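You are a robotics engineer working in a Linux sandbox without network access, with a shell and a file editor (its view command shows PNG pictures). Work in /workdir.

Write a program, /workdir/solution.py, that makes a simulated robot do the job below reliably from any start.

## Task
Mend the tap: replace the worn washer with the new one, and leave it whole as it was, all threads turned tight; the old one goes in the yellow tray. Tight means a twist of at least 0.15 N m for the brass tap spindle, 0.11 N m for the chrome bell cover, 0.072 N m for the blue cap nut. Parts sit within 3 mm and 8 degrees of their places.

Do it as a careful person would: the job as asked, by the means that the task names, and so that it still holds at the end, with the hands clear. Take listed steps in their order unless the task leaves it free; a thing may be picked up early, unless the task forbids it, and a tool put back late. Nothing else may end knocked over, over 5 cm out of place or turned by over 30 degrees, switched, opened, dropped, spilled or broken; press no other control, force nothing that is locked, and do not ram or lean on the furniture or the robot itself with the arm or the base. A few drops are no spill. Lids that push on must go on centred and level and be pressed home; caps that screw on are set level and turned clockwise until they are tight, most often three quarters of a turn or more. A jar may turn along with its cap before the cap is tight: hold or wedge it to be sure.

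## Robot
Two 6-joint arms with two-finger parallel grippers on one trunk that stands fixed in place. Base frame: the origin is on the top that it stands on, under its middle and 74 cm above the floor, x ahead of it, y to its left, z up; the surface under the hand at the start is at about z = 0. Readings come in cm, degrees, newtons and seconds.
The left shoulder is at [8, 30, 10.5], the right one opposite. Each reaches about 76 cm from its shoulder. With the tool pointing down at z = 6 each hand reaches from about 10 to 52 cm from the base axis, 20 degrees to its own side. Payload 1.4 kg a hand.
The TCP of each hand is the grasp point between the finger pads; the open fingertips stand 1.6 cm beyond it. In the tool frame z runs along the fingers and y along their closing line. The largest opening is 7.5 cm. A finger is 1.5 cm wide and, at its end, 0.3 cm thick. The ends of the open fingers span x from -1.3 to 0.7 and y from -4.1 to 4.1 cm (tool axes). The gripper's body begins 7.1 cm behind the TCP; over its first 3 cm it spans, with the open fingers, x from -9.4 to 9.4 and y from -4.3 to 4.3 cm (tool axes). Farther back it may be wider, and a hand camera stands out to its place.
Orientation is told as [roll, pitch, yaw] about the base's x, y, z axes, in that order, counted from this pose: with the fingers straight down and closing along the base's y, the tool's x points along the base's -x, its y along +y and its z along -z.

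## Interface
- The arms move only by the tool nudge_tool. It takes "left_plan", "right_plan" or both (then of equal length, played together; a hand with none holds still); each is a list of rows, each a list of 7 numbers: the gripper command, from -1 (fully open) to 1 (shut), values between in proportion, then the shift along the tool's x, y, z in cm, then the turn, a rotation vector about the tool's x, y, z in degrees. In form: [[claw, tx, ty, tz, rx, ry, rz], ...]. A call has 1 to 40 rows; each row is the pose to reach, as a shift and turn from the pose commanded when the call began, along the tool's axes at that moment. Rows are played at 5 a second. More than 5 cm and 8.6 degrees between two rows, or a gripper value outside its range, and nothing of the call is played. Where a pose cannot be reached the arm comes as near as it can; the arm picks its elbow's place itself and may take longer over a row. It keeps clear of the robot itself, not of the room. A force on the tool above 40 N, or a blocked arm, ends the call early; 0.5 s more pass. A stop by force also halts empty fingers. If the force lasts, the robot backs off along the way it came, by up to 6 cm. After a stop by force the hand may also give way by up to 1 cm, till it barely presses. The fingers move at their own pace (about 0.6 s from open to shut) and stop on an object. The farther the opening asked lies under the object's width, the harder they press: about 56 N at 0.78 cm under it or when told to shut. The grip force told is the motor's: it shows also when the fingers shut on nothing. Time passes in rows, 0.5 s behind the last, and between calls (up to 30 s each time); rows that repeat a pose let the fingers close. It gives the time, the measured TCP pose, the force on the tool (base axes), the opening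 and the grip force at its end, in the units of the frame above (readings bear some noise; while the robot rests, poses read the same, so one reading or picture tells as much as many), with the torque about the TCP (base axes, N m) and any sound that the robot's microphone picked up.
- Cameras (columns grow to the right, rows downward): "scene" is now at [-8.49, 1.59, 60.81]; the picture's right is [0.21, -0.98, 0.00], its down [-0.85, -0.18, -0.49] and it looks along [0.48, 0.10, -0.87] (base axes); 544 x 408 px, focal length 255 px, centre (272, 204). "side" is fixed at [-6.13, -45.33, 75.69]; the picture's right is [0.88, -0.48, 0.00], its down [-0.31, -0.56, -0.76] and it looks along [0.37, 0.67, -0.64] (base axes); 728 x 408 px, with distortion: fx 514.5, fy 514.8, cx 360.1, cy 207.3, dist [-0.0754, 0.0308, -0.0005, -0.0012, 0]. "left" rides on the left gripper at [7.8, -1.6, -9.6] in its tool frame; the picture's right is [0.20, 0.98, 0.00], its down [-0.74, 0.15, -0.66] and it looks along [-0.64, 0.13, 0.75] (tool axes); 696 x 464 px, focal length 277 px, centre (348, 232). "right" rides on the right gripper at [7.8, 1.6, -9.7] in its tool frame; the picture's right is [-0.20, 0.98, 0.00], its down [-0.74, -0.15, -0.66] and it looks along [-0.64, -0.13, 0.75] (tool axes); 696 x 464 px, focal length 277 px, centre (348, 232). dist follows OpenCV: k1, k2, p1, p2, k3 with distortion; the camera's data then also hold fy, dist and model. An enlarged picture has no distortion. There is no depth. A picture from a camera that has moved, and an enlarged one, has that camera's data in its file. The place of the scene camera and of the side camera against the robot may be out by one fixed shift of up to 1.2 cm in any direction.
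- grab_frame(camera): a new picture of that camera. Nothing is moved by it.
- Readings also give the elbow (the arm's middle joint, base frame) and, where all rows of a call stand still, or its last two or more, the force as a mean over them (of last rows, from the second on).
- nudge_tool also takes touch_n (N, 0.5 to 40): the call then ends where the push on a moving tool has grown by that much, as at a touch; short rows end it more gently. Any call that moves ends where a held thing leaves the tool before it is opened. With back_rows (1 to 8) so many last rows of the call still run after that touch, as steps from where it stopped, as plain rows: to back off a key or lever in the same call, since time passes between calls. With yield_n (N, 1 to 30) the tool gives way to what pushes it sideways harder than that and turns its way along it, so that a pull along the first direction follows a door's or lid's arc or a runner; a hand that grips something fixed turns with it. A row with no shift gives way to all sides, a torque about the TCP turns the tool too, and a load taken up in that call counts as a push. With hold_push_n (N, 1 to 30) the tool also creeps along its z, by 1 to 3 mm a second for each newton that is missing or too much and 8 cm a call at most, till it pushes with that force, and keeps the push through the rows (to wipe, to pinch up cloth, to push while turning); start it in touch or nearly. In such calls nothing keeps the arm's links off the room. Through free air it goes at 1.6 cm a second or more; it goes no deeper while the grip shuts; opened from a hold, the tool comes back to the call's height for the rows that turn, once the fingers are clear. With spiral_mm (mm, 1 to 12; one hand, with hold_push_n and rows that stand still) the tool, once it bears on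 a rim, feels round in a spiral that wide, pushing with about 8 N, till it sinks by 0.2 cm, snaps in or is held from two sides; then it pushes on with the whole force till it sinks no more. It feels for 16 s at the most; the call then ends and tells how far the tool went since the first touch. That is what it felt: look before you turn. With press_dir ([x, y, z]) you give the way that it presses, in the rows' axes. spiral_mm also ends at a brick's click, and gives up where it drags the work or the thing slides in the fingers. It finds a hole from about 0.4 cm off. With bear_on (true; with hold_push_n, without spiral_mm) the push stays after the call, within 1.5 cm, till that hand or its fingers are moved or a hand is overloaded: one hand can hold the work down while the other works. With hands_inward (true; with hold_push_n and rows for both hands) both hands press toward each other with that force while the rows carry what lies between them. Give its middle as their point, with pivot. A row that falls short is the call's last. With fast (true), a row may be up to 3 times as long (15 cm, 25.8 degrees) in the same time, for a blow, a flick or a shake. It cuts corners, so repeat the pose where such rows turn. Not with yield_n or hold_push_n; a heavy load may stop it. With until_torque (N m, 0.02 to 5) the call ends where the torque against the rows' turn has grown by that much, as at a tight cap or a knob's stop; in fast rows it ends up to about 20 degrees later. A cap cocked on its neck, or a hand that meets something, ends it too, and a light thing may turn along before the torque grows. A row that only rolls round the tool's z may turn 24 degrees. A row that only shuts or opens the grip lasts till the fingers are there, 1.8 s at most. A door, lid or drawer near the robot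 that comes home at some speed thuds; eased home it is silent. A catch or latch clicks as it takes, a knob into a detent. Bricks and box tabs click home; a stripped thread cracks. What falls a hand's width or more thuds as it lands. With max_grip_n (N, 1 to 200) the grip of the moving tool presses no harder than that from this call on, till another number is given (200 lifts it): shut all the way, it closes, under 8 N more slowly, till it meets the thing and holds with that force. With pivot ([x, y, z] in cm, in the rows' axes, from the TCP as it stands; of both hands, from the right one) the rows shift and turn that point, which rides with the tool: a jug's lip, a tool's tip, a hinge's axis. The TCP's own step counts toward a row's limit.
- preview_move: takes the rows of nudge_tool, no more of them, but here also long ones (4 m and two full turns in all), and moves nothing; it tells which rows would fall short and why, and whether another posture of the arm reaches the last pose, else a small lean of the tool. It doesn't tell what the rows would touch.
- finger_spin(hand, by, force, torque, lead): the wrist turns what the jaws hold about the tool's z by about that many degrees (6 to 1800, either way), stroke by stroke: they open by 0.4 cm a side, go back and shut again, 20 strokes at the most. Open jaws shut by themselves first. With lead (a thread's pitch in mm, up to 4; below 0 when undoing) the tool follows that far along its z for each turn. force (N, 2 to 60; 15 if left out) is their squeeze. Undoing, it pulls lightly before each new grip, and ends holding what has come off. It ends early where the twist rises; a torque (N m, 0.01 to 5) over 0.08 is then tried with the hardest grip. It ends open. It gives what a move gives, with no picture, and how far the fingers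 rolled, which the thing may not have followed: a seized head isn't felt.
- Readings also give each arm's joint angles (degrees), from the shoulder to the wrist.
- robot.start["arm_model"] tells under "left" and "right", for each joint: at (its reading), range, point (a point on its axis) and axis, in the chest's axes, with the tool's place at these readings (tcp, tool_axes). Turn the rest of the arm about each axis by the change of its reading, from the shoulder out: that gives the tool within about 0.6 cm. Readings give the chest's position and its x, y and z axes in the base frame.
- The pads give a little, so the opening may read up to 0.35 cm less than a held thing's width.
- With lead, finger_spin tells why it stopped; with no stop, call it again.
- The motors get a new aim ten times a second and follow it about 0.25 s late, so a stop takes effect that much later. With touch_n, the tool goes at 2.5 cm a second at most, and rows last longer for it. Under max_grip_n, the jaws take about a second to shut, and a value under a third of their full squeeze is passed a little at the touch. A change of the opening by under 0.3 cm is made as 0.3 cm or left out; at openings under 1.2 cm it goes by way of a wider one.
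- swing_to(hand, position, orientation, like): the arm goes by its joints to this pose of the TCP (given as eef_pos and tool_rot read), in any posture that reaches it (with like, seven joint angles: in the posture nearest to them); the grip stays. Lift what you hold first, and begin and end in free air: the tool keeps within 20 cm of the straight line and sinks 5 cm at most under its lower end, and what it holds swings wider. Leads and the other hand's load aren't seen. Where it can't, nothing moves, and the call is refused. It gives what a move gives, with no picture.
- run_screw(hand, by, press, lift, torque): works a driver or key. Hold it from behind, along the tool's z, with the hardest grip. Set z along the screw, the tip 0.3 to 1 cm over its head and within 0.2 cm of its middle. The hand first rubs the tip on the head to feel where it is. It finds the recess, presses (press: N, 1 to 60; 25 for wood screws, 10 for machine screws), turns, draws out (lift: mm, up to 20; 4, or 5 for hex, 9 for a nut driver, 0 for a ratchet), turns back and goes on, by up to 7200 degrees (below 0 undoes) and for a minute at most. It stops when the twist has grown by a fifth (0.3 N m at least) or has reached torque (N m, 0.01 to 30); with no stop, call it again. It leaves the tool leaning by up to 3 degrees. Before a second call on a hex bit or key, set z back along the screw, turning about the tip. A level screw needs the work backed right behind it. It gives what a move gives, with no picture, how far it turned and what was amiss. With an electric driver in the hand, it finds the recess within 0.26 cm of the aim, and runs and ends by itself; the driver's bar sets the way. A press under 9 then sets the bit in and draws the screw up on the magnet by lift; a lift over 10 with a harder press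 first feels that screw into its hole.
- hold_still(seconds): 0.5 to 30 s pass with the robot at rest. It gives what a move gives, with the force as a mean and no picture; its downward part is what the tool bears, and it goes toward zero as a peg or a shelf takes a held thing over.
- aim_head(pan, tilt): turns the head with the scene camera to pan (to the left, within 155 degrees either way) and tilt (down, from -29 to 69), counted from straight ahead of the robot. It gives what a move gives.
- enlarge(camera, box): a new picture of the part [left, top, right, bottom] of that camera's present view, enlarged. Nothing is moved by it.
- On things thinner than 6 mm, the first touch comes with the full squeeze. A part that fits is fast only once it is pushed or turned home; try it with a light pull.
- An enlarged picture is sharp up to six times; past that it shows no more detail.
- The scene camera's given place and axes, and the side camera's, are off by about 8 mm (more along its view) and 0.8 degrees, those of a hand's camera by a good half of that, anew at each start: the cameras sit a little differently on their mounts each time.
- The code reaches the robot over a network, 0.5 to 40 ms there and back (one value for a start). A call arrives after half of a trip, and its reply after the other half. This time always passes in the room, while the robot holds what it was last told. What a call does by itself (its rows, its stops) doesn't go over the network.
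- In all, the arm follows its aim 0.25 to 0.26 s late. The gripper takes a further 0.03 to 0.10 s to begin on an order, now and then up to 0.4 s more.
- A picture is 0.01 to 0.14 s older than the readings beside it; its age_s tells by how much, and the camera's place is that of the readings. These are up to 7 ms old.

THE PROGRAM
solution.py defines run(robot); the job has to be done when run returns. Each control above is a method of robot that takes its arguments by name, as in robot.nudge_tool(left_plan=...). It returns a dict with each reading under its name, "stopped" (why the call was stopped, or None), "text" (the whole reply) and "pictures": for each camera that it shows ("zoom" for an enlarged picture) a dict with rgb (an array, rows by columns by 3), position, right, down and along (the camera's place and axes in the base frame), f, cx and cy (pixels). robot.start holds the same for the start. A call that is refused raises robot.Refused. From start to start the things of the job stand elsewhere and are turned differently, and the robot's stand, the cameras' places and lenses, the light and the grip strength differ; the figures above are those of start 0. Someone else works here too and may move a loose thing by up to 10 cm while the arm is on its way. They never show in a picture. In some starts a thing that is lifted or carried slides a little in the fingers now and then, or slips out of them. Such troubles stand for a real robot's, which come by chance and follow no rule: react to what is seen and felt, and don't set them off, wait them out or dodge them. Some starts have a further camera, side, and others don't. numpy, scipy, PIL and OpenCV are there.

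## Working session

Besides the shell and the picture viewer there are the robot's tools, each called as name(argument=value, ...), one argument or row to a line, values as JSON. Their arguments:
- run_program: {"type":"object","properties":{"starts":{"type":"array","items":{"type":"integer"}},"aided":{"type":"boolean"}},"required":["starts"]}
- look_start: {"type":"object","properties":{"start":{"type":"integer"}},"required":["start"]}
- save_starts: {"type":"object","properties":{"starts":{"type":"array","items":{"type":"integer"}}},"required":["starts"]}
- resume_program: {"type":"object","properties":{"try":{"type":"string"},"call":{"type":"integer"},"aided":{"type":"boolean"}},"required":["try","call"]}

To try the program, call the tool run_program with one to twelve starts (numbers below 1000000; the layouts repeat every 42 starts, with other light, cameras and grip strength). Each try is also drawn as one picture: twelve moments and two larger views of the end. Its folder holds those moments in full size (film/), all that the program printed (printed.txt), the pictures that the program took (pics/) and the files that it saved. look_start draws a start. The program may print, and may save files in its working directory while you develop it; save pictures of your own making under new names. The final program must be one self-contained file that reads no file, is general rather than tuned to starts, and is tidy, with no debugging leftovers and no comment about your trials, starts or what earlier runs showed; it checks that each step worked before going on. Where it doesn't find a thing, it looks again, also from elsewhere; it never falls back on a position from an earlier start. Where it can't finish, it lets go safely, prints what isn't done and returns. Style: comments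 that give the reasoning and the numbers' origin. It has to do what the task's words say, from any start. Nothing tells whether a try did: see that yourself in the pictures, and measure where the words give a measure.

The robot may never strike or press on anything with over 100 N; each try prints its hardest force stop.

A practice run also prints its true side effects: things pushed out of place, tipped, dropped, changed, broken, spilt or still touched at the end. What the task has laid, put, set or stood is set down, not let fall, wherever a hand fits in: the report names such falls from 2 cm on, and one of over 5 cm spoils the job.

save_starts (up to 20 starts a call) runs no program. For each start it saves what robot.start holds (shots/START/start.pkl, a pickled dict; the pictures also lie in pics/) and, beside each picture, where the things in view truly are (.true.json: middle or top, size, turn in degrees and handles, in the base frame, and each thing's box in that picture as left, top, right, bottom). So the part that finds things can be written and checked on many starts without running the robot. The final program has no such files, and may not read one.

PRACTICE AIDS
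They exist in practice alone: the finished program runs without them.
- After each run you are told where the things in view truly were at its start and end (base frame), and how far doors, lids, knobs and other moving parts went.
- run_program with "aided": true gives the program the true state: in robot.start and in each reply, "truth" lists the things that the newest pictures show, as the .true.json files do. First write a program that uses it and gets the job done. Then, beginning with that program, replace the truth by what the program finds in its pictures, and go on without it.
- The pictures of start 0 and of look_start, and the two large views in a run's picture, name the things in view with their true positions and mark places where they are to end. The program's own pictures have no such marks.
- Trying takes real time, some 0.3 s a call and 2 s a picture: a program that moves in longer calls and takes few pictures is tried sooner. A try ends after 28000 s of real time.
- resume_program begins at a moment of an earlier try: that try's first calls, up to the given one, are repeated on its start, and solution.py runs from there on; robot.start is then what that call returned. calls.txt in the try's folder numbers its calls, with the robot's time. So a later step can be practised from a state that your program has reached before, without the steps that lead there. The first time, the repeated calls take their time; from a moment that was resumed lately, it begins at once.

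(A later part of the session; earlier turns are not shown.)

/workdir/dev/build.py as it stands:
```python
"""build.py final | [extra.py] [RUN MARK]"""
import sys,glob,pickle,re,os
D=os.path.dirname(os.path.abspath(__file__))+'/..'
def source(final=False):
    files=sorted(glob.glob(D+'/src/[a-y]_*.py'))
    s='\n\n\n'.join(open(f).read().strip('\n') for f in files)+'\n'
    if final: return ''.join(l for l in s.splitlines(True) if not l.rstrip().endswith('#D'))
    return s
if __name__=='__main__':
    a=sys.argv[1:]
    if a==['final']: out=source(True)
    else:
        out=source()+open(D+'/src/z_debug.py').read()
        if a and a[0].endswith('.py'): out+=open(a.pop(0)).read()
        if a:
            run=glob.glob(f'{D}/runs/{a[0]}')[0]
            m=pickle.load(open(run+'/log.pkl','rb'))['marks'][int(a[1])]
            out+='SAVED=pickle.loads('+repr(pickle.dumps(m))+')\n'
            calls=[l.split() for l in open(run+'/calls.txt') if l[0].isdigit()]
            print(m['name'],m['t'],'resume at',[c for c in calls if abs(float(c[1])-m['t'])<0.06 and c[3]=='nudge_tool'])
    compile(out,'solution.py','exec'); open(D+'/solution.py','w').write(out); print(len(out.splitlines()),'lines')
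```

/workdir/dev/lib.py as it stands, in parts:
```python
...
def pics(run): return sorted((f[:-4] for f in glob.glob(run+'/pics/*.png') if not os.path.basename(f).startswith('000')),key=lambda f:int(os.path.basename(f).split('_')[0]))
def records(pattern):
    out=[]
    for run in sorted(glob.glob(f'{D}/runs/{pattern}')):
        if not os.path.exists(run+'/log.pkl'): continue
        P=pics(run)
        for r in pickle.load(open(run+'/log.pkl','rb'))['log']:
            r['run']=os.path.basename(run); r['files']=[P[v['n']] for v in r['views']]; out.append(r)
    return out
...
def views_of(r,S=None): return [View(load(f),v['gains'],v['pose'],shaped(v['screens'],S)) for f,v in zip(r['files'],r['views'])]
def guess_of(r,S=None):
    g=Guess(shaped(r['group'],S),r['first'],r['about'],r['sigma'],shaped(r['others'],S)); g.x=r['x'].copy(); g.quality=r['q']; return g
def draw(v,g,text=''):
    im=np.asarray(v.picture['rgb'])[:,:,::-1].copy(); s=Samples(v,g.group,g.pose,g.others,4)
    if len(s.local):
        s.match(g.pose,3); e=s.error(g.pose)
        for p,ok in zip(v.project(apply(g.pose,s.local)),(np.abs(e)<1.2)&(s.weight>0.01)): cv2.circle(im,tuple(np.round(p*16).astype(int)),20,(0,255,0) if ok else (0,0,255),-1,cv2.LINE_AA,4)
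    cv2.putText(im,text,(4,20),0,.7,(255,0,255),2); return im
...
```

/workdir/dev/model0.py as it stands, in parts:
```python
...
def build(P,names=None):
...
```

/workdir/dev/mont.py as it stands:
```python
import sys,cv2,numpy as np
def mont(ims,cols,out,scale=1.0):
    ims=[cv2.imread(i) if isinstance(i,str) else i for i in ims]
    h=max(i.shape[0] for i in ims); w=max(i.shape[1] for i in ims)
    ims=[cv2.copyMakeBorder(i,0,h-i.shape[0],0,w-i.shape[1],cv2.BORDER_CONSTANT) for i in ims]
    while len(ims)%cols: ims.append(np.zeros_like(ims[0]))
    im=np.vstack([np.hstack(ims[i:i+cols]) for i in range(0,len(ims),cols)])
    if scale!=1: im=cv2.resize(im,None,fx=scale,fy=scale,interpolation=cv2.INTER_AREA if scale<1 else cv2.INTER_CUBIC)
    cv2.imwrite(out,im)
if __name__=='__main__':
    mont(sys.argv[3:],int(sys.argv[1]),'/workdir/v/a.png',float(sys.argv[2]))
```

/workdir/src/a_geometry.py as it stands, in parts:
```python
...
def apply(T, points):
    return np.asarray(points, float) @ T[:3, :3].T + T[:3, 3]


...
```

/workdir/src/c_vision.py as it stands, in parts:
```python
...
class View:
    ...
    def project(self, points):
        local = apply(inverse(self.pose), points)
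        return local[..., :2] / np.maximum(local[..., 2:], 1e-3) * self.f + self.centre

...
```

```bash
cd /workdir
cut -c1-170 runs/025_start4/out.txt | grep -v "MARK\|pull" | head -120
```

```text
   0.0 find_tap  q 0.74 [ 0.11 -0.25 -0.    0.   -0.   -3.87]
   5.1 survey  q 0.88 [-1.85 -0.39  0.13 -0.15 -3.69  3.07]
   8.0 survey  q 0.78 [-0.57 -0.4  -0.14 -3.87 -1.93  1.95]
  12.0 survey  q 0.83 [ 0.89  1.67 -0.99  1.66 -2.52 -0.81]
  14.9 survey  q 0.84 [-0.52 -0.01 -0.43 -1.34 -3.88  0.23]
  14.9 fingers  q 0.96 [ 0.5   0.12 -0.19  0.01  0.48  0.18]
  14.9 offsets [  -0.01    0.51    0.24    3.2    -0.43    1.6    35.12    3.18 -130.54] cost 3.45
  14.9 find_tap  q 0.77 [ 0.13 -0.17 -0.    0.   -0.   -4.23]
  14.9 tray 0.98 [ 29.6 -16.6   0. ] 125.0
  14.9 suspects new washer scene [[25.4 29.2  0. ]] [16.2]
  14.9 find new washer q 0.0 [0. 0. 0. 0. 0. 0.]
  14.9 suspects new washer left [] []
  19.5 suspects new washer scene [[25.4 29.2  0. ]] [16.6]
  19.5 find new washer q 0.0 [0. 0. 0. 0. 0. 0.]
  19.5 suspects new washer left [[25. 30.  0.]] [18.9]
  19.5 find new washer q 0.64 [ 0.31 -0.03  0.26  0.17  0.11  0.26]
  19.5    CHECK new washer err [-0.16  0.29 -0.02] true [-9.71 26.47  2.2 ] tilt 0.2 0 yaw 130.8 52.0
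  23.1 tap  q 0.67 [-0.06 -0.03  0.02 -0.11 -0.07 -0.21]
  23.1 on tap cap nut q 0.72 [-0.01 -0.02  0.03  0.06 -0.05 -0.  ]
  31.3 closed cap nut 1.9
 147.2 off cap nut 13.84
 150.6 slid? 0.33 0.33 [ 0.2   0.12 -0.17  0.14 -1.14  0.  ]
 150.6 held cap nut q 0.33 [-0.08  0.08  0.12  0.08 -0.77  0.  ]
 150.6    CHECK cap nut err [-0.   -0.04  0.13] true [ 0.   0.  15.6] tilt 0.24 0 yaw 60.79 49.0
 153.8 slid? 0.33 0.32 [-0.06  0.08  0.09  0.24 -1.13 -0.  ]
 153.8 held cap nut q 0.33 [-0.04  0.08  0.08  0.05 -0.73  0.  ]
 156.6 set cap nut [ 0.29 -0.43  1.83] 1.77 [ 0.07 -0.05  0.32 -0.5  -0.49 -0.1 ]
 159.7 loose cap nut q 0.0 [0. 0. 0. 0. 0. 0.]
 162.7 suspects cap nut scene [[26.35  4.5   0.  ]  [55.15 -7.1   0.  ]] [55.4, 7.0]
 162.7 find cap nut q 0.94 [-0.07 -0.04 -0.06 -0.01 -0.01 -1.36]
 165.5 loose cap nut q 0.67 [-0.23  0.2  -0.08  0.09 -0.13  0.  ]
 174.9 tap  q 0.63 [ 0.1   0.14  0.02 -0.31  0.    0.29]
 174.9 on tap handle q 0.8 [-0.01 -0.01 -0.    0.07 -0.1  -4.98]
 182.7 closed handle 2.45
 185.7 held handle q 0.76 [ 0.18  0.    0.08  0.03 -1.04  0.31]
 185.7    CHECK handle err [-0.05  0.06 -0.01] true [ 0.29  0.13 15.4 ] tilt 0.67 1 yaw -46.15 -46.0
 188.8 held handle q 0.76 [-0.   -0.    0.02 -0.05 -0.63 -0.28]
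 193.2 set handle [ 0.16 -0.03  0.03] 0.42 [-0.05 -0.03  0.36  0.01 -0.   -0.  ]
 196.3 loose handle q 0.83 [ 0.   -0.13  0.03 -0.04  0.05 -0.13]
 196.3    CHECK handle err [-0.39 -0.17  0.07] true [-10.11   4.7    0.6 ] tilt 0.07 0 yaw -40.3 -40.0
 199.0 tap  q 0.37 [-0.17 -0.09 -0.03 -0.34 -0.19 -0.21]
 199.0 on tap bell cover q 0.82 [ 0.02 -0.    0.04  0.08  0.1   0.  ]
 207.6 closed bell cover 4.3
 272.1 off bell cover 6.74
 276.2 held bell cover q 0.81 [-0.01  0.13 -0.07  0.63 -0.35  0.  ]
 276.2    CHECK bell cover err [ 0.16  0.17 -0.03] true [-0.07 -0.07 17.  ] tilt 0.27 1 yaw 60.68 54.0
 279.2 held bell cover q 0.79 [ 0.01  0.   -0.01  0.07 -0.03  0.  ]
 283.6 set bell cover [ 0.06 -0.12  0.1 ] 0.73 [ 0.    0.02  0.42  0.04  0.13 -0.03]
 286.9 loose bell cover q 0.8 [ 0.02 -0.1  -0.03 -0.1   0.15  0.  ]
 286.9    CHECK bell cover err [ 0.04 -0.02 -0.01] true [  3.28 -12.96   2.4 ] tilt 0.18 0 yaw 41.56 34.0
 289.4 tap  q 0.52 [ 0.04  0.18  0.09 -0.52 -0.29  0.17]
 289.4 on tap spindle q 0.54 [ 0.01 -0.01  0.09 -0.16 -0.04  0.15]
 297.7 closed spindle 2.37
 382.4 off spindle 7.14
 385.8 slid? 0.7 0.68 [-0.05  0.13 -0.28  0.6  -1.64 -0.31]
 385.8 held spindle q 0.7 [-0.06  0.13 -0.27  0.24 -0.63 -0.51]
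 385.8    CHECK spindle err [ 0.07 -0.1  -0.06] true [-0.06  0.22 13.1 ] tilt 0.05 0 yaw 58.27 58.0
 389.0 held spindle q 0.75 [ 0.03  0.01 -0.01  0.3  -0.8   0.03]
 393.3 set spindle [-0.03 -0.1  -0.08] 0.57 [-0.05  0.03  0.42 -0.09  0.04  0.08]
 397.1 loose spindle q 0.66 [ 0.13 -0.02 -0.02  0.29 -0.01  0.23]
 397.1    CHECK spindle err [-0.15  0.09 -0.08] true [-4.05 13.57  3.8 ] tilt 0.29 0 yaw 78.5 78.0
 399.1 tap  q 0.68 [-0.15  0.06 -0.1  -0.5  -0.33 -0.11]
 399.1 on tap worn washer q 0.48 [-0.   -0.02  0.12  0.01  0.01  0.  ]
 406.4 closed worn washer 0.6
 408.4 slid? 0.6 0.59 [ 0.07  0.03 -0.01  0.06  0.67  0.  ]
 408.4 held worn washer q 0.6 [ 0.06  0.03 -0.    0.06  0.57  0.  ]
 408.4    CHECK worn washer err [ 0.1   0.04 -0.07] true [-0.14  0.01  9.2 ] tilt 0.3 0 yaw 0.2 0.0
 411.1 tray [(np.float32(0.8372063), array([ 0. , -0.4,  0. ])), (np.float32(0.095689654), array([-12.8,  11.2,   0. ]))]
 413.1 slid? 0.35 0.35 [ 0.21  0.01 -0.17  0.6   0.9  -0.  ]
 413.1 held worn washer q 0.35 [ 0.12  0.04 -0.09 -0.34  0.55 -0.  ]
 415.4 set worn washer [-0.05  0.29  0.07] 0.63 [-0.03  0.02  0.37 -0.36 -0.17  0.  ]
 418.6 loose worn washer q 0.29 [ 0.14 -0.32 -0.1  -0.05 -0.04 -0.  ]
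 422.1 suspects worn washer scene [[ 38.27  -8.97   0.  ]  [ 12.87 -34.97   0.  ]  [  2.67  -2.97   0.  ]] [52.6, 32.7, 26.6]
 422.1 find worn washer q 0.0 [0. 0. 0. 0. 0. 0.]
 422.1 find worn washer q 0.0 [0. 0. 0. 0. 0. 0.]
 422.1 find worn washer q 0.0 [0. 0. 0. 0. 0. 0.]
 422.1 suspects worn washer left [[ 50.87 -10.37   0.  ]  [  7.67 -34.77   0.  ]  [  7.47 -38.37   0.  ]] [20.8, 13.9, 13.8]
 422.1 find worn washer q 0.07 [ 0.83 -0.43  0.05 -0.03  0.01  0.65]
 422.1 find worn washer q 0.02 [-0.22  0.28 -0.01  0.    0.    0.  ]
 422.1 find worn washer q 0.08 [-0.38 -0.91  0.07 -0.02  0.03 -1.49]
 426.3 suspects worn washer scene [[ 13.07 -35.17   0.  ]  [  2.67  -2.97   0.  ]  [ 50.07  -9.77   0.  ]] [32.2, 26.6, 24.7]
 426.3 find worn washer q 0.0 [0. 0. 0. 0. 0. 0.]
 426.3 find worn washer q 0.0 [0. 0. 0. 0. 0. 0.]
 426.3 find worn washer q 0.0 [0. 0. 0. 0. 0. 0.]
 426.3 suspects worn washer left [[ 52.47   2.63   0.  ]  [ 33.07 -11.57   0.  ]  [ 28.67 -14.37   0.  ]] [14.7, 13.0, 11.6]
 426.3 find worn washer q 0.11 [ 1.65 -0.27  0.1   0.01  0.01  0.31]
 426.3 find worn washer q 0.08 [ 0.11 -1.63  0.11  0.02 -0.01  0.13]
 426.3 find worn washer q 0.32 [ 0.43 -1.56  0.11 -0.03  0.11  0.46]
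 429.4 suspects worn washer scene [[ 39.07  -7.37   0.  ]  [ 12.87 -34.97   0.  ]  [  2.67  -2.97   0.  ]] [39.6, 32.6, 26.6]
 429.4 find worn washer q 0.0 [0. 0. 0. 0. 0. 0.]
 429.4 find worn washer q 0.0 [0. 0. 0. 0. 0. 0.]
 429.4 find worn washer q 0.0 [0. 0. 0. 0. 0. 0.]
 429.4 suspects worn washer left [[  5.07 -27.97   0.  ]  [  6.67 -21.37   0.  ]  [  0.87  -6.97   0.  ]] [31.7, 26.4, 26.1]
 429.4 find worn washer q 0.05 [-0.04 -0.12  0.01 -0.    0.   -0.07]
 429.4 find worn washer q 0.12 [ 0.24 -0.2   0.    0.03  0.01 -1.66]
 429.4 find worn washer q 0.09 [ 0.01 -1.11  0.05 -0.01 -0.01 -3.58]
 431.7 suspects worn washer scene [[ 12.87 -34.97   0.  ]  [  2.67  -2.97   0.  ]  [ 50.07  -9.37   0.  ]] [32.6, 26.5, 24.0]
 431.7 find worn washer q 0.0 [0. 0. 0. 0. 0. 0.]
 431.7 find worn washer q 0.0 [0. 0. 0. 0. 0. 0.]
 431.7 find worn washer q 0.0 [0. 0. 0. 0. 0. 0.]
 431.7 suspects worn washer left [[  5.27 -27.57   0.  ]  [  6.87 -21.17   0.  ]  [  0.87  -2.57   0.  ]] [31.6, 27.5, 21.8]
 431.7 find worn washer q 0.05 [ 0.87  0.77 -0.05 -0.    0.   -0.08]
 431.7 find worn washer q 0.14 [ 0.24 -0.32  0.01  0.01  0.04 -0.39]
 431.7 find worn washer q 0.06 [-0.36 -0.13  0.01 -0.   -0.   -1.28]
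 435.2 suspects worn washer scene [[ 13.07 -35.17   0.  ]  [  2.67  -2.97   0.  ]  [  2.67   2.03   0.  ]] [32.4, 26.6, 24.0]
 435.2 find worn washer q 0.0 [0. 0. 0. 0. 0. 0.]
 435.2 find worn washer q 0.0 [0. 0. 0. 0. 0. 0.]
 435.2 find worn washer q 0.0 [0. 0. 0. 0. 0. 0.]
 435.2 suspects worn washer left [[ 50.47  -6.17   0.  ]  [ 26.27  -2.77   0.  ]  [ 54.87 -16.57   0.  ]] [21.8, 20.7, 18.4]
 435.2 find worn washer q 0.05 [ 0.45 -0.14  0.02 -0.02  0.01 -0.27]
 435.2 find worn washer q 0.05 [-0.33 -1.09  0.06  0.    0.    0.04]
 435.2 find worn washer q 0.15 [ 0.79  0.57 -0.   -0.01  0.01 -0.2 ]
 439.1 suspects worn washer scene [[ 40.47  -5.97   0.  ]  [ 12.87 -34.97   0.  ]  [  2.67  -2.97   0.  ]] [36.0, 32.7, 26.7]
 439.1 find worn washer q 0.0 [0. 0. 0. 0. 0. 0.]
 439.1 find worn washer q 0.0 [0. 0. 0. 0. 0. 0.]
 439.1 find worn washer q 0.0 [0. 0. 0. 0. 0. 0.]
 439.1 suspects worn washer left [[  5.27 -27.77   0.  ]  [  1.07  -6.97   0.  ]  [  6.67 -21.37   0.  ]] [31.2, 26.5, 25.6]
 439.1 find worn washer q 0.03 [ 0.66  1.01 -0.05  0.    0.01  2.18]
 439.1 find worn washer q 0.05 [ 0.33 -0.35  0.02 -0.01  0.   -3.32]
 439.1 find worn washer q 0.12 [ 0.25 -0.14 -0.    0.03  0.03 -1.39]
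```

```bash
cd /workdir; cut -c1-200 runs/025_start9/out.txt | head -40; cut -c1-200 runs/025_start29/out.txt | head -30
```

```text
   0.0 MARK 0 look the things over 
   0.0 find_tap  q 0.83 [-0.12  0.    0.   -0.    0.   -1.17]
   5.2 survey  q 0.72 [ 0.62  1.27 -0.07 -1.4   3.22  4.06]
   8.1 survey  q 0.68 [-0.42 -0.35  0.55  0.23  1.9  -0.14]
  12.2 survey  q 0.59 [-0.45 -0.07  0.17 -4.41  0.46  3.08]
  15.1 survey  q 0.82 [-0.65 -1.06  0.71 -3.13  3.58  0.65]
  15.1 fingers  q 0.97 [-0.35  0.05  0.56 -0.11  0.18  0.42]
  15.1 offsets [ -0.05  -0.44   0.27  -3.03  -1.     3.24  20.19   5.34 -76.94] cost 11.38
  15.1 find_tap  q 0.8 [-0.13  0.03  0.    0.    0.   -1.21]
  15.1 tray 0.99 [ 34.8 -16.2   0. ] 115.0
  15.1 suspects new washer scene [] []
  15.1 suspects new washer left [] []
  19.6 suspects new washer scene [[28.  31.8  0. ]] [16.4]
  19.6 find new washer q 0.0 [0. 0. 0. 0. 0. 0.]
  19.6 suspects new washer left [[27.6 31.8  0. ]] [17.2]
  19.6 find new washer q 0.55 [ 0.23 -0.07  0.17  0.18 -0.06 -1.53]
  22.9 suspects new washer scene [] []
  22.9 suspects new washer left [] []
  25.2 suspects new washer scene [[28.  31.8  0. ]] [15.0]
  25.2 find new washer q 0.0 [0. 0. 0. 0. 0. 0.]
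  25.2 suspects new washer left [[28.  31.8  0. ]] [18.5]
  25.2 find new washer q 0.51 [0.34 0.21 0.18 0.31 0.04 2.03]
  28.4 suspects new washer scene [[28.  31.8  0. ]] [16.2]
  28.4 find new washer q 0.0 [0. 0. 0. 0. 0. 0.]
  28.4 suspects new washer left [[27.2 31.6  0. ]] [17.8]
  28.4 find new washer q 0.55 [ 0.57 -0.33 -0.04 -0.08  0.44  1.77]
  32.5 suspects new washer scene [] []
  32.5 suspects new washer left [[28.4 31.6  0. ]] [21.8]
  32.5 find new washer q 0.59 [ 0.55  0.3   0.24 -0.05  0.14  0.42]
  32.5 GAVE UP the new washer is nowhere to be seen
  38.8 cpu 4.98
   0.0 MARK 0 look the things over 
   0.0 find_tap  q 0.73 [-0.19  0.01  0.    0.   -0.    0.76]
   4.7 survey  q 0.59 [-2.94 -0.96  1.02  1.18 -5.57  2.72]
   7.7 survey  q 0.46 [ 0.49 -0.87 -0.37 -2.11 -3.34  1.57]
  11.8 survey  q 0.45 [ 0.37  1.49 -0.44  2.96 -3.14 -2.87]
  11.8 MARK 1 mishap the hand camera does not show the tap
  14.4 find_tap  q 0.88 [-0.14 -0.02 -0.    0.    0.    0.36]
  17.7 survey  q 0.83 [-2.72 -0.96  0.59  1.26 -4.55  2.  ]
  20.7 survey  q 0.74 [ 0.18 -0.63 -0.27 -3.27 -3.7   1.05]
  24.8 survey  q 0.62 [ 0.14  1.49 -0.1   3.05 -1.76 -0.93]
  27.8 survey  q 0.83 [-0.14 -0.38 -0.48  0.42 -4.31 -0.09]
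  27.8 fingers  q 0.9 [-0.09  0.    0.2  -0.21 -0.12  0.09]
  27.8 offsets [ -0.01  -0.5    1.14   3.54   1.2    2.09  33.63  19.93 -94.5 ] cost 4.55
  27.8 find_tap  q 0.55 [-0.06 -0.12  0.    0.    0.    0.3 ]
  27.8 tray 0.15 [28.8 12.2  0. ] 130.0
  27.8 tray 0.1 [33.6  3.4  0. ] 110.0
  27.8 tray 0.76 [27.6 -1.8  0. ] 80.0
  27.8 suspects new washer scene [[49.  35.2  0. ]] [11.1]
  27.8 find new washer q 0.0 [0. 0. 0. 0. 0. 0.]
  27.8 suspects new washer left [] []
  31.7 suspects new washer scene [[49.  35.2  0. ]] [11.7]
  31.7 find new washer q 0.0 [0. 0. 0. 0. 0. 0.]
  31.7 suspects new washer left [] []
  34.9 suspects new washer scene [[49.  35.2  0. ]] [11.5]
  34.9 find new washer q 0.0 [0. 0. 0. 0. 0. 0.]
  34.9 suspects new washer left [] []
  37.4 suspects new washer scene [[49.  35.2  0. ]] [11.6]
  37.4 find new washer q 0.0 [0. 0. 0. 0. 0. 0.]
  37.4 suspects new washer left [] []
  40.6 suspects new washer scene [[49.  35.2  0. ]] [11.8]
```

```bash
cd /workdir; python3 dev/lib.py 3 0.8 "025_start4:held:cap:150.6" "025_start4:tap::199" "025_start4:tap::199::0" "025_start4:loose:worn" "025_start4:held:worn:413.1" "025_start9:find:new:19.6" "025_start29:survey::7.7" "025_start4:loose:cap:159.7::0"
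```

```text
9
```

View /workdir/v/a.png

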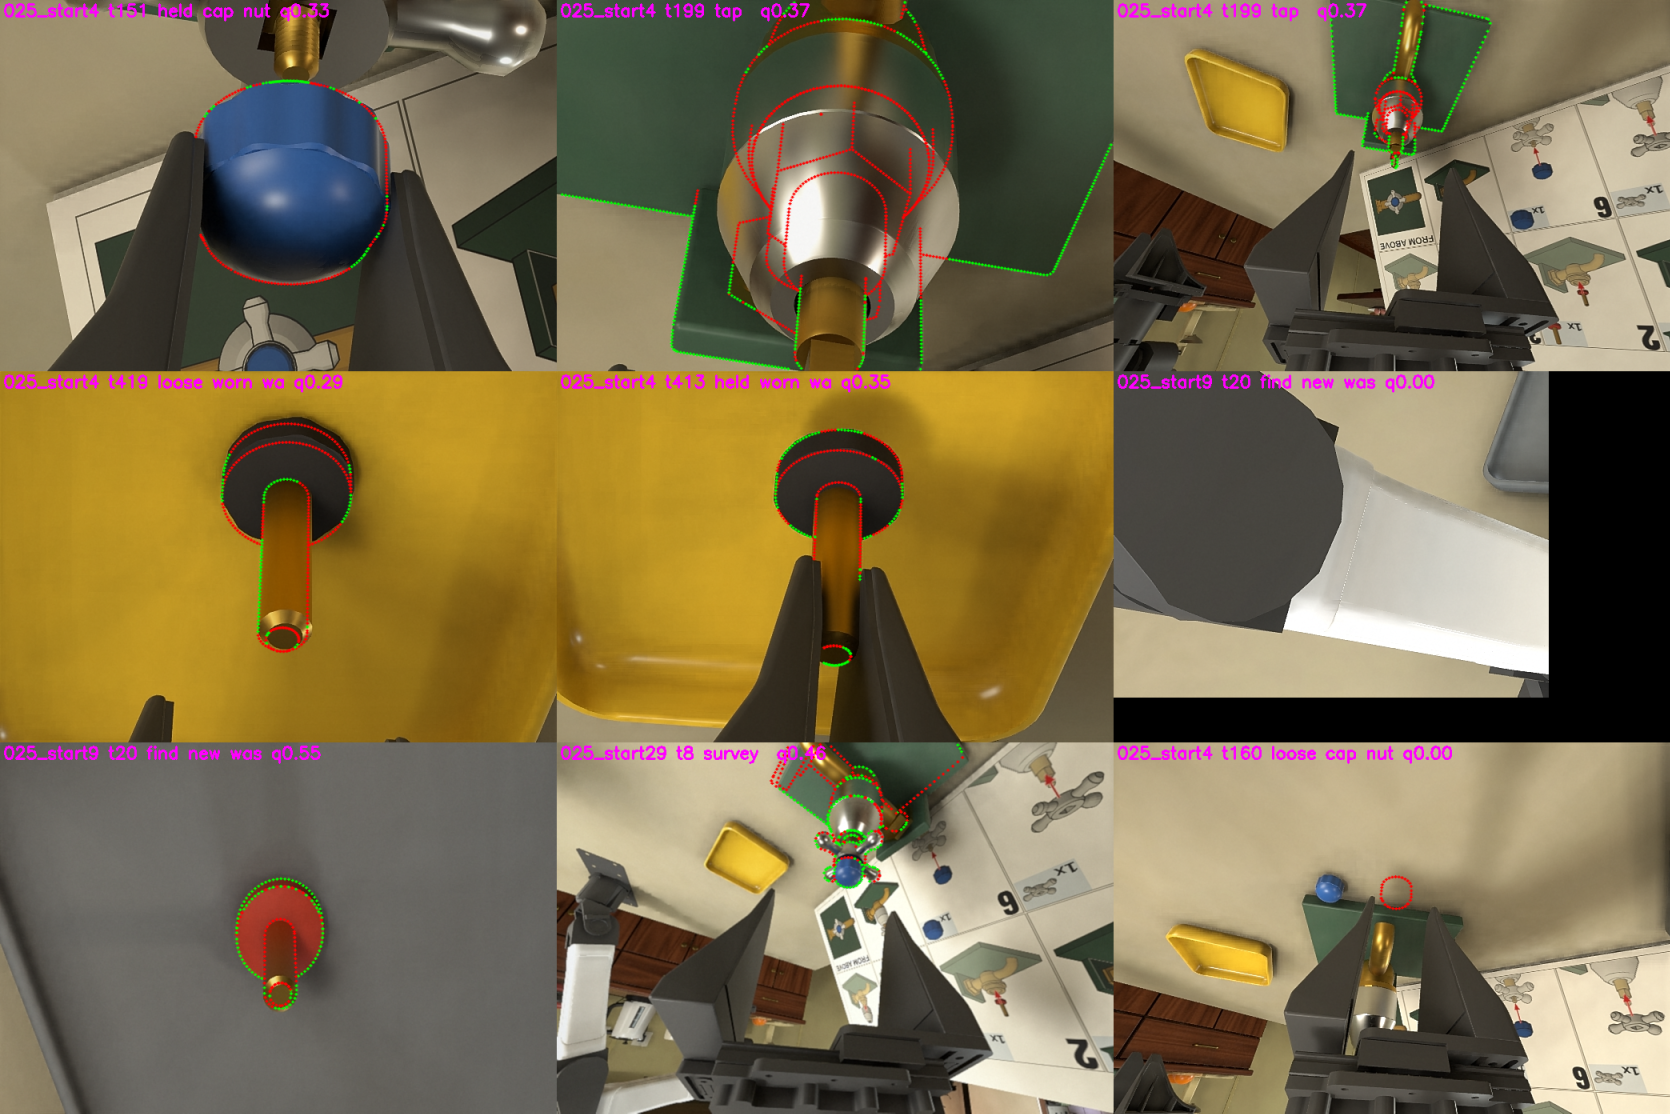

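```bash
cd /workdir; grep -n "STOP\|SHORT\|MARK\|SOUND" runs/025_start4/out.txt | cut -c1-250 | head; awk '$2>149 && $2<178' runs/025_start4/calls.txt | tr '\n' ';' | cut -c1-1500; ls runs/025_start4/film runs/025_start4/*.png; python3 - <<'E'
import sys; sys.path.insert(0,'/workdir/dev')
from lib import *
import glob
P=pics('/workdir/runs/025_start4')
f=[p for p in P if 85<=int(os.path.basename(p).split('_')[0])<=125]
print([os.path.basename(p) for p in f])
E
```

```text
1:   0.0 MARK 0 look the things over 
19:  19.5 MARK 1 take off the cap nut 
38: 159.7 MARK 2 mishap the cap nut is not where it was
42: 167.0 MARK 3 mishap the hand did not get to its place
43: 170.0 MARK 4 mishap the hand did not get to its place
44: 172.4 MARK 5 take off the handle 
54: 196.3 MARK 6 take off the bell cover 
71: 286.9 MARK 7 take off the spindle 
90: 397.1 MARK 8 put the worn washer in the yellow tray 
102: 418.6 MARK 9 mishap the worn washer is not where it was
88 150.6 s nudge_tool;89 150.7 s grab_frame;90 150.7 s enlarge;91 150.9 s grab_frame;92 150.9 s enlarge;93 153.8 s nudge_tool;94 153.8 s grab_frame;95 153.8 s enlarge;96 155.4 s nudge_tool;97 156.6 s nudge_tool;98 157.5 s nudge_tool;99 158.6 s nudge_tool;100 159.7 s nudge_tool;101 159.7 s grab_frame;102 159.8 s enlarge;103 160.9 s nudge_tool;104 162.7 s nudge_tool;105 162.7 s grab_frame;106 162.7 s enlarge;107 162.9 s enlarge;108 165.5 s nudge_tool;109 165.5 s grab_frame;110 165.6 s enlarge;111 167.0 s nudge_tool;112 168.1 s nudge_tool;113 170.0 s nudge_tool;114 171.1 s nudge_tool;115 172.4 s nudge_tool;116 174.9 s nudge_tool;117 175.0 s grab_frame;118 175.1 s enlarge;119 177.5 s nudge_tool;
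runs/025_start4/film.png
runs/025_start4/map_spots_151.png
runs/025_start4/map_spots_186.png
runs/025_start4/map_spots_276.png
runs/025_start4/map_spots_386.png

runs/025_start4/film:
00_0s.png
01_16s.png
02_48s.png
03_81s.png
04_121s.png
05_163s.png
06_196s.png
07_276s.png
08_363s.png
09_422s.png
10_432s.png
11_446s.png
['111_left', '112_zoom', '113_scene', '114_zoom', '116_left', '117_zoom', '124_left', '125_zoom']
```

View /workdir/runs/025_start4/film.png

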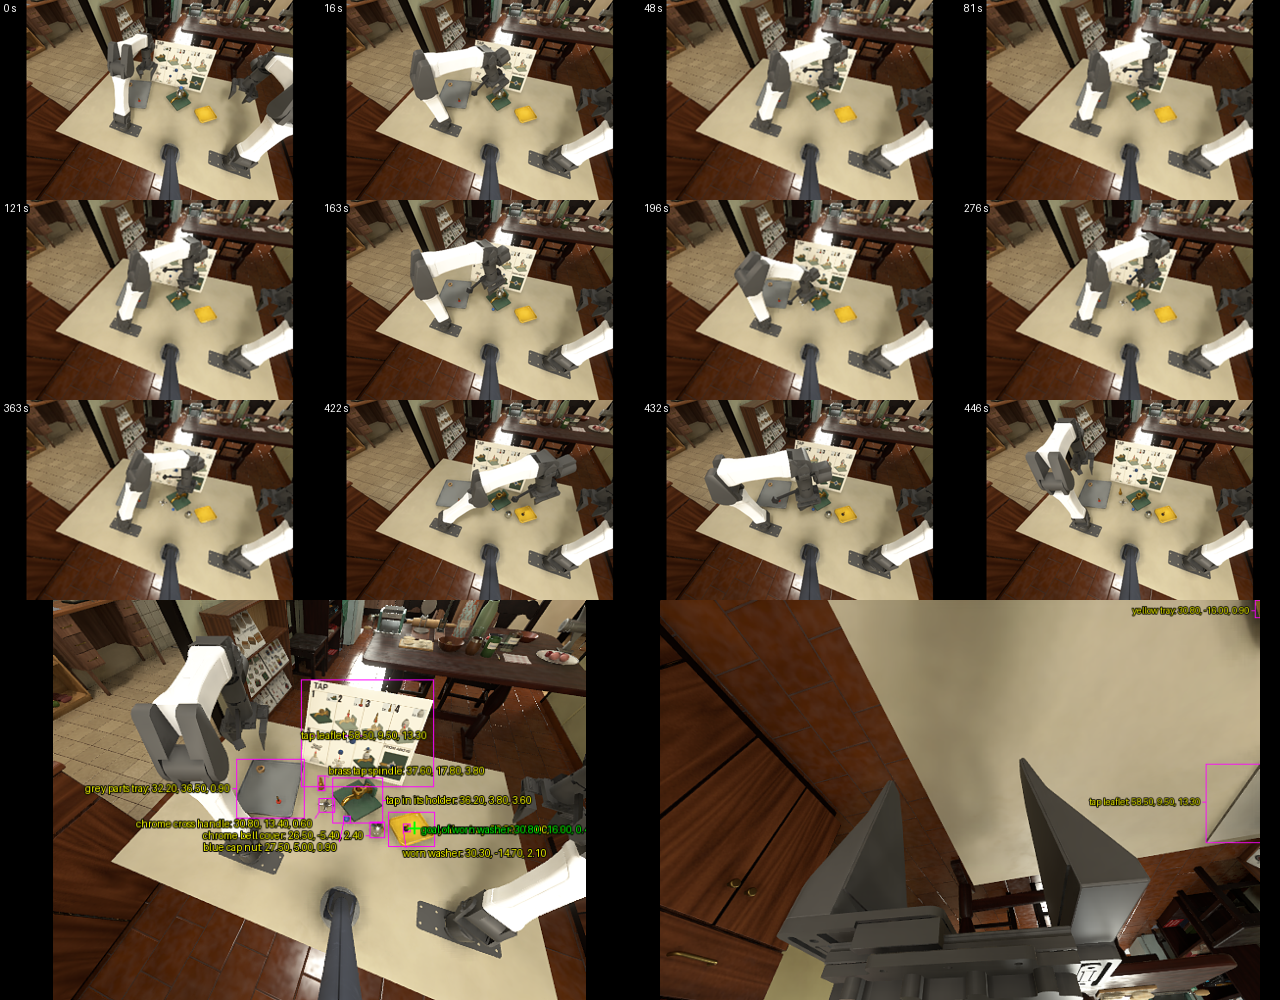

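```bash
cd /workdir; python3 - <<'E'
import sys; sys.path.insert(0,'/workdir/dev')
from lib import *
R=records('025_*'); ims=[]
def crop(r,k=-1,h=150):
    v=views_of(r)[k]; g=guess_of(r); u=np.round(v.project(apply(g.pose,g.group[0][0].middle))).astype(int)
    out=[]
    for im in (np.asarray(v.picture['rgb'])[:,:,::-1].copy(),draw(v,g)):
        im=cv2.copyMakeBorder(im,200,200,200,200,0); out.append(cv2.resize(im[u[1]+200-h:u[1]+200+h,u[0]+200-h*2//3:u[0]+200+h*2//3],(280,420),interpolation=cv2.INTER_CUBIC))
    return out
for r in R:
    if r['tag']=='find' and r['part']=='new washer' and r['q']>0.5 and len(ims)<6: ims+=crop(r,h=100)
for r in R:
    if r['part']=='worn washer' and r['tag'] in('loose','on tap','held') and len(ims)<18: ims+=crop(r,h=190)
mont(ims,6,'/workdir/v/a.png')
E
```

```text
(no output)
```

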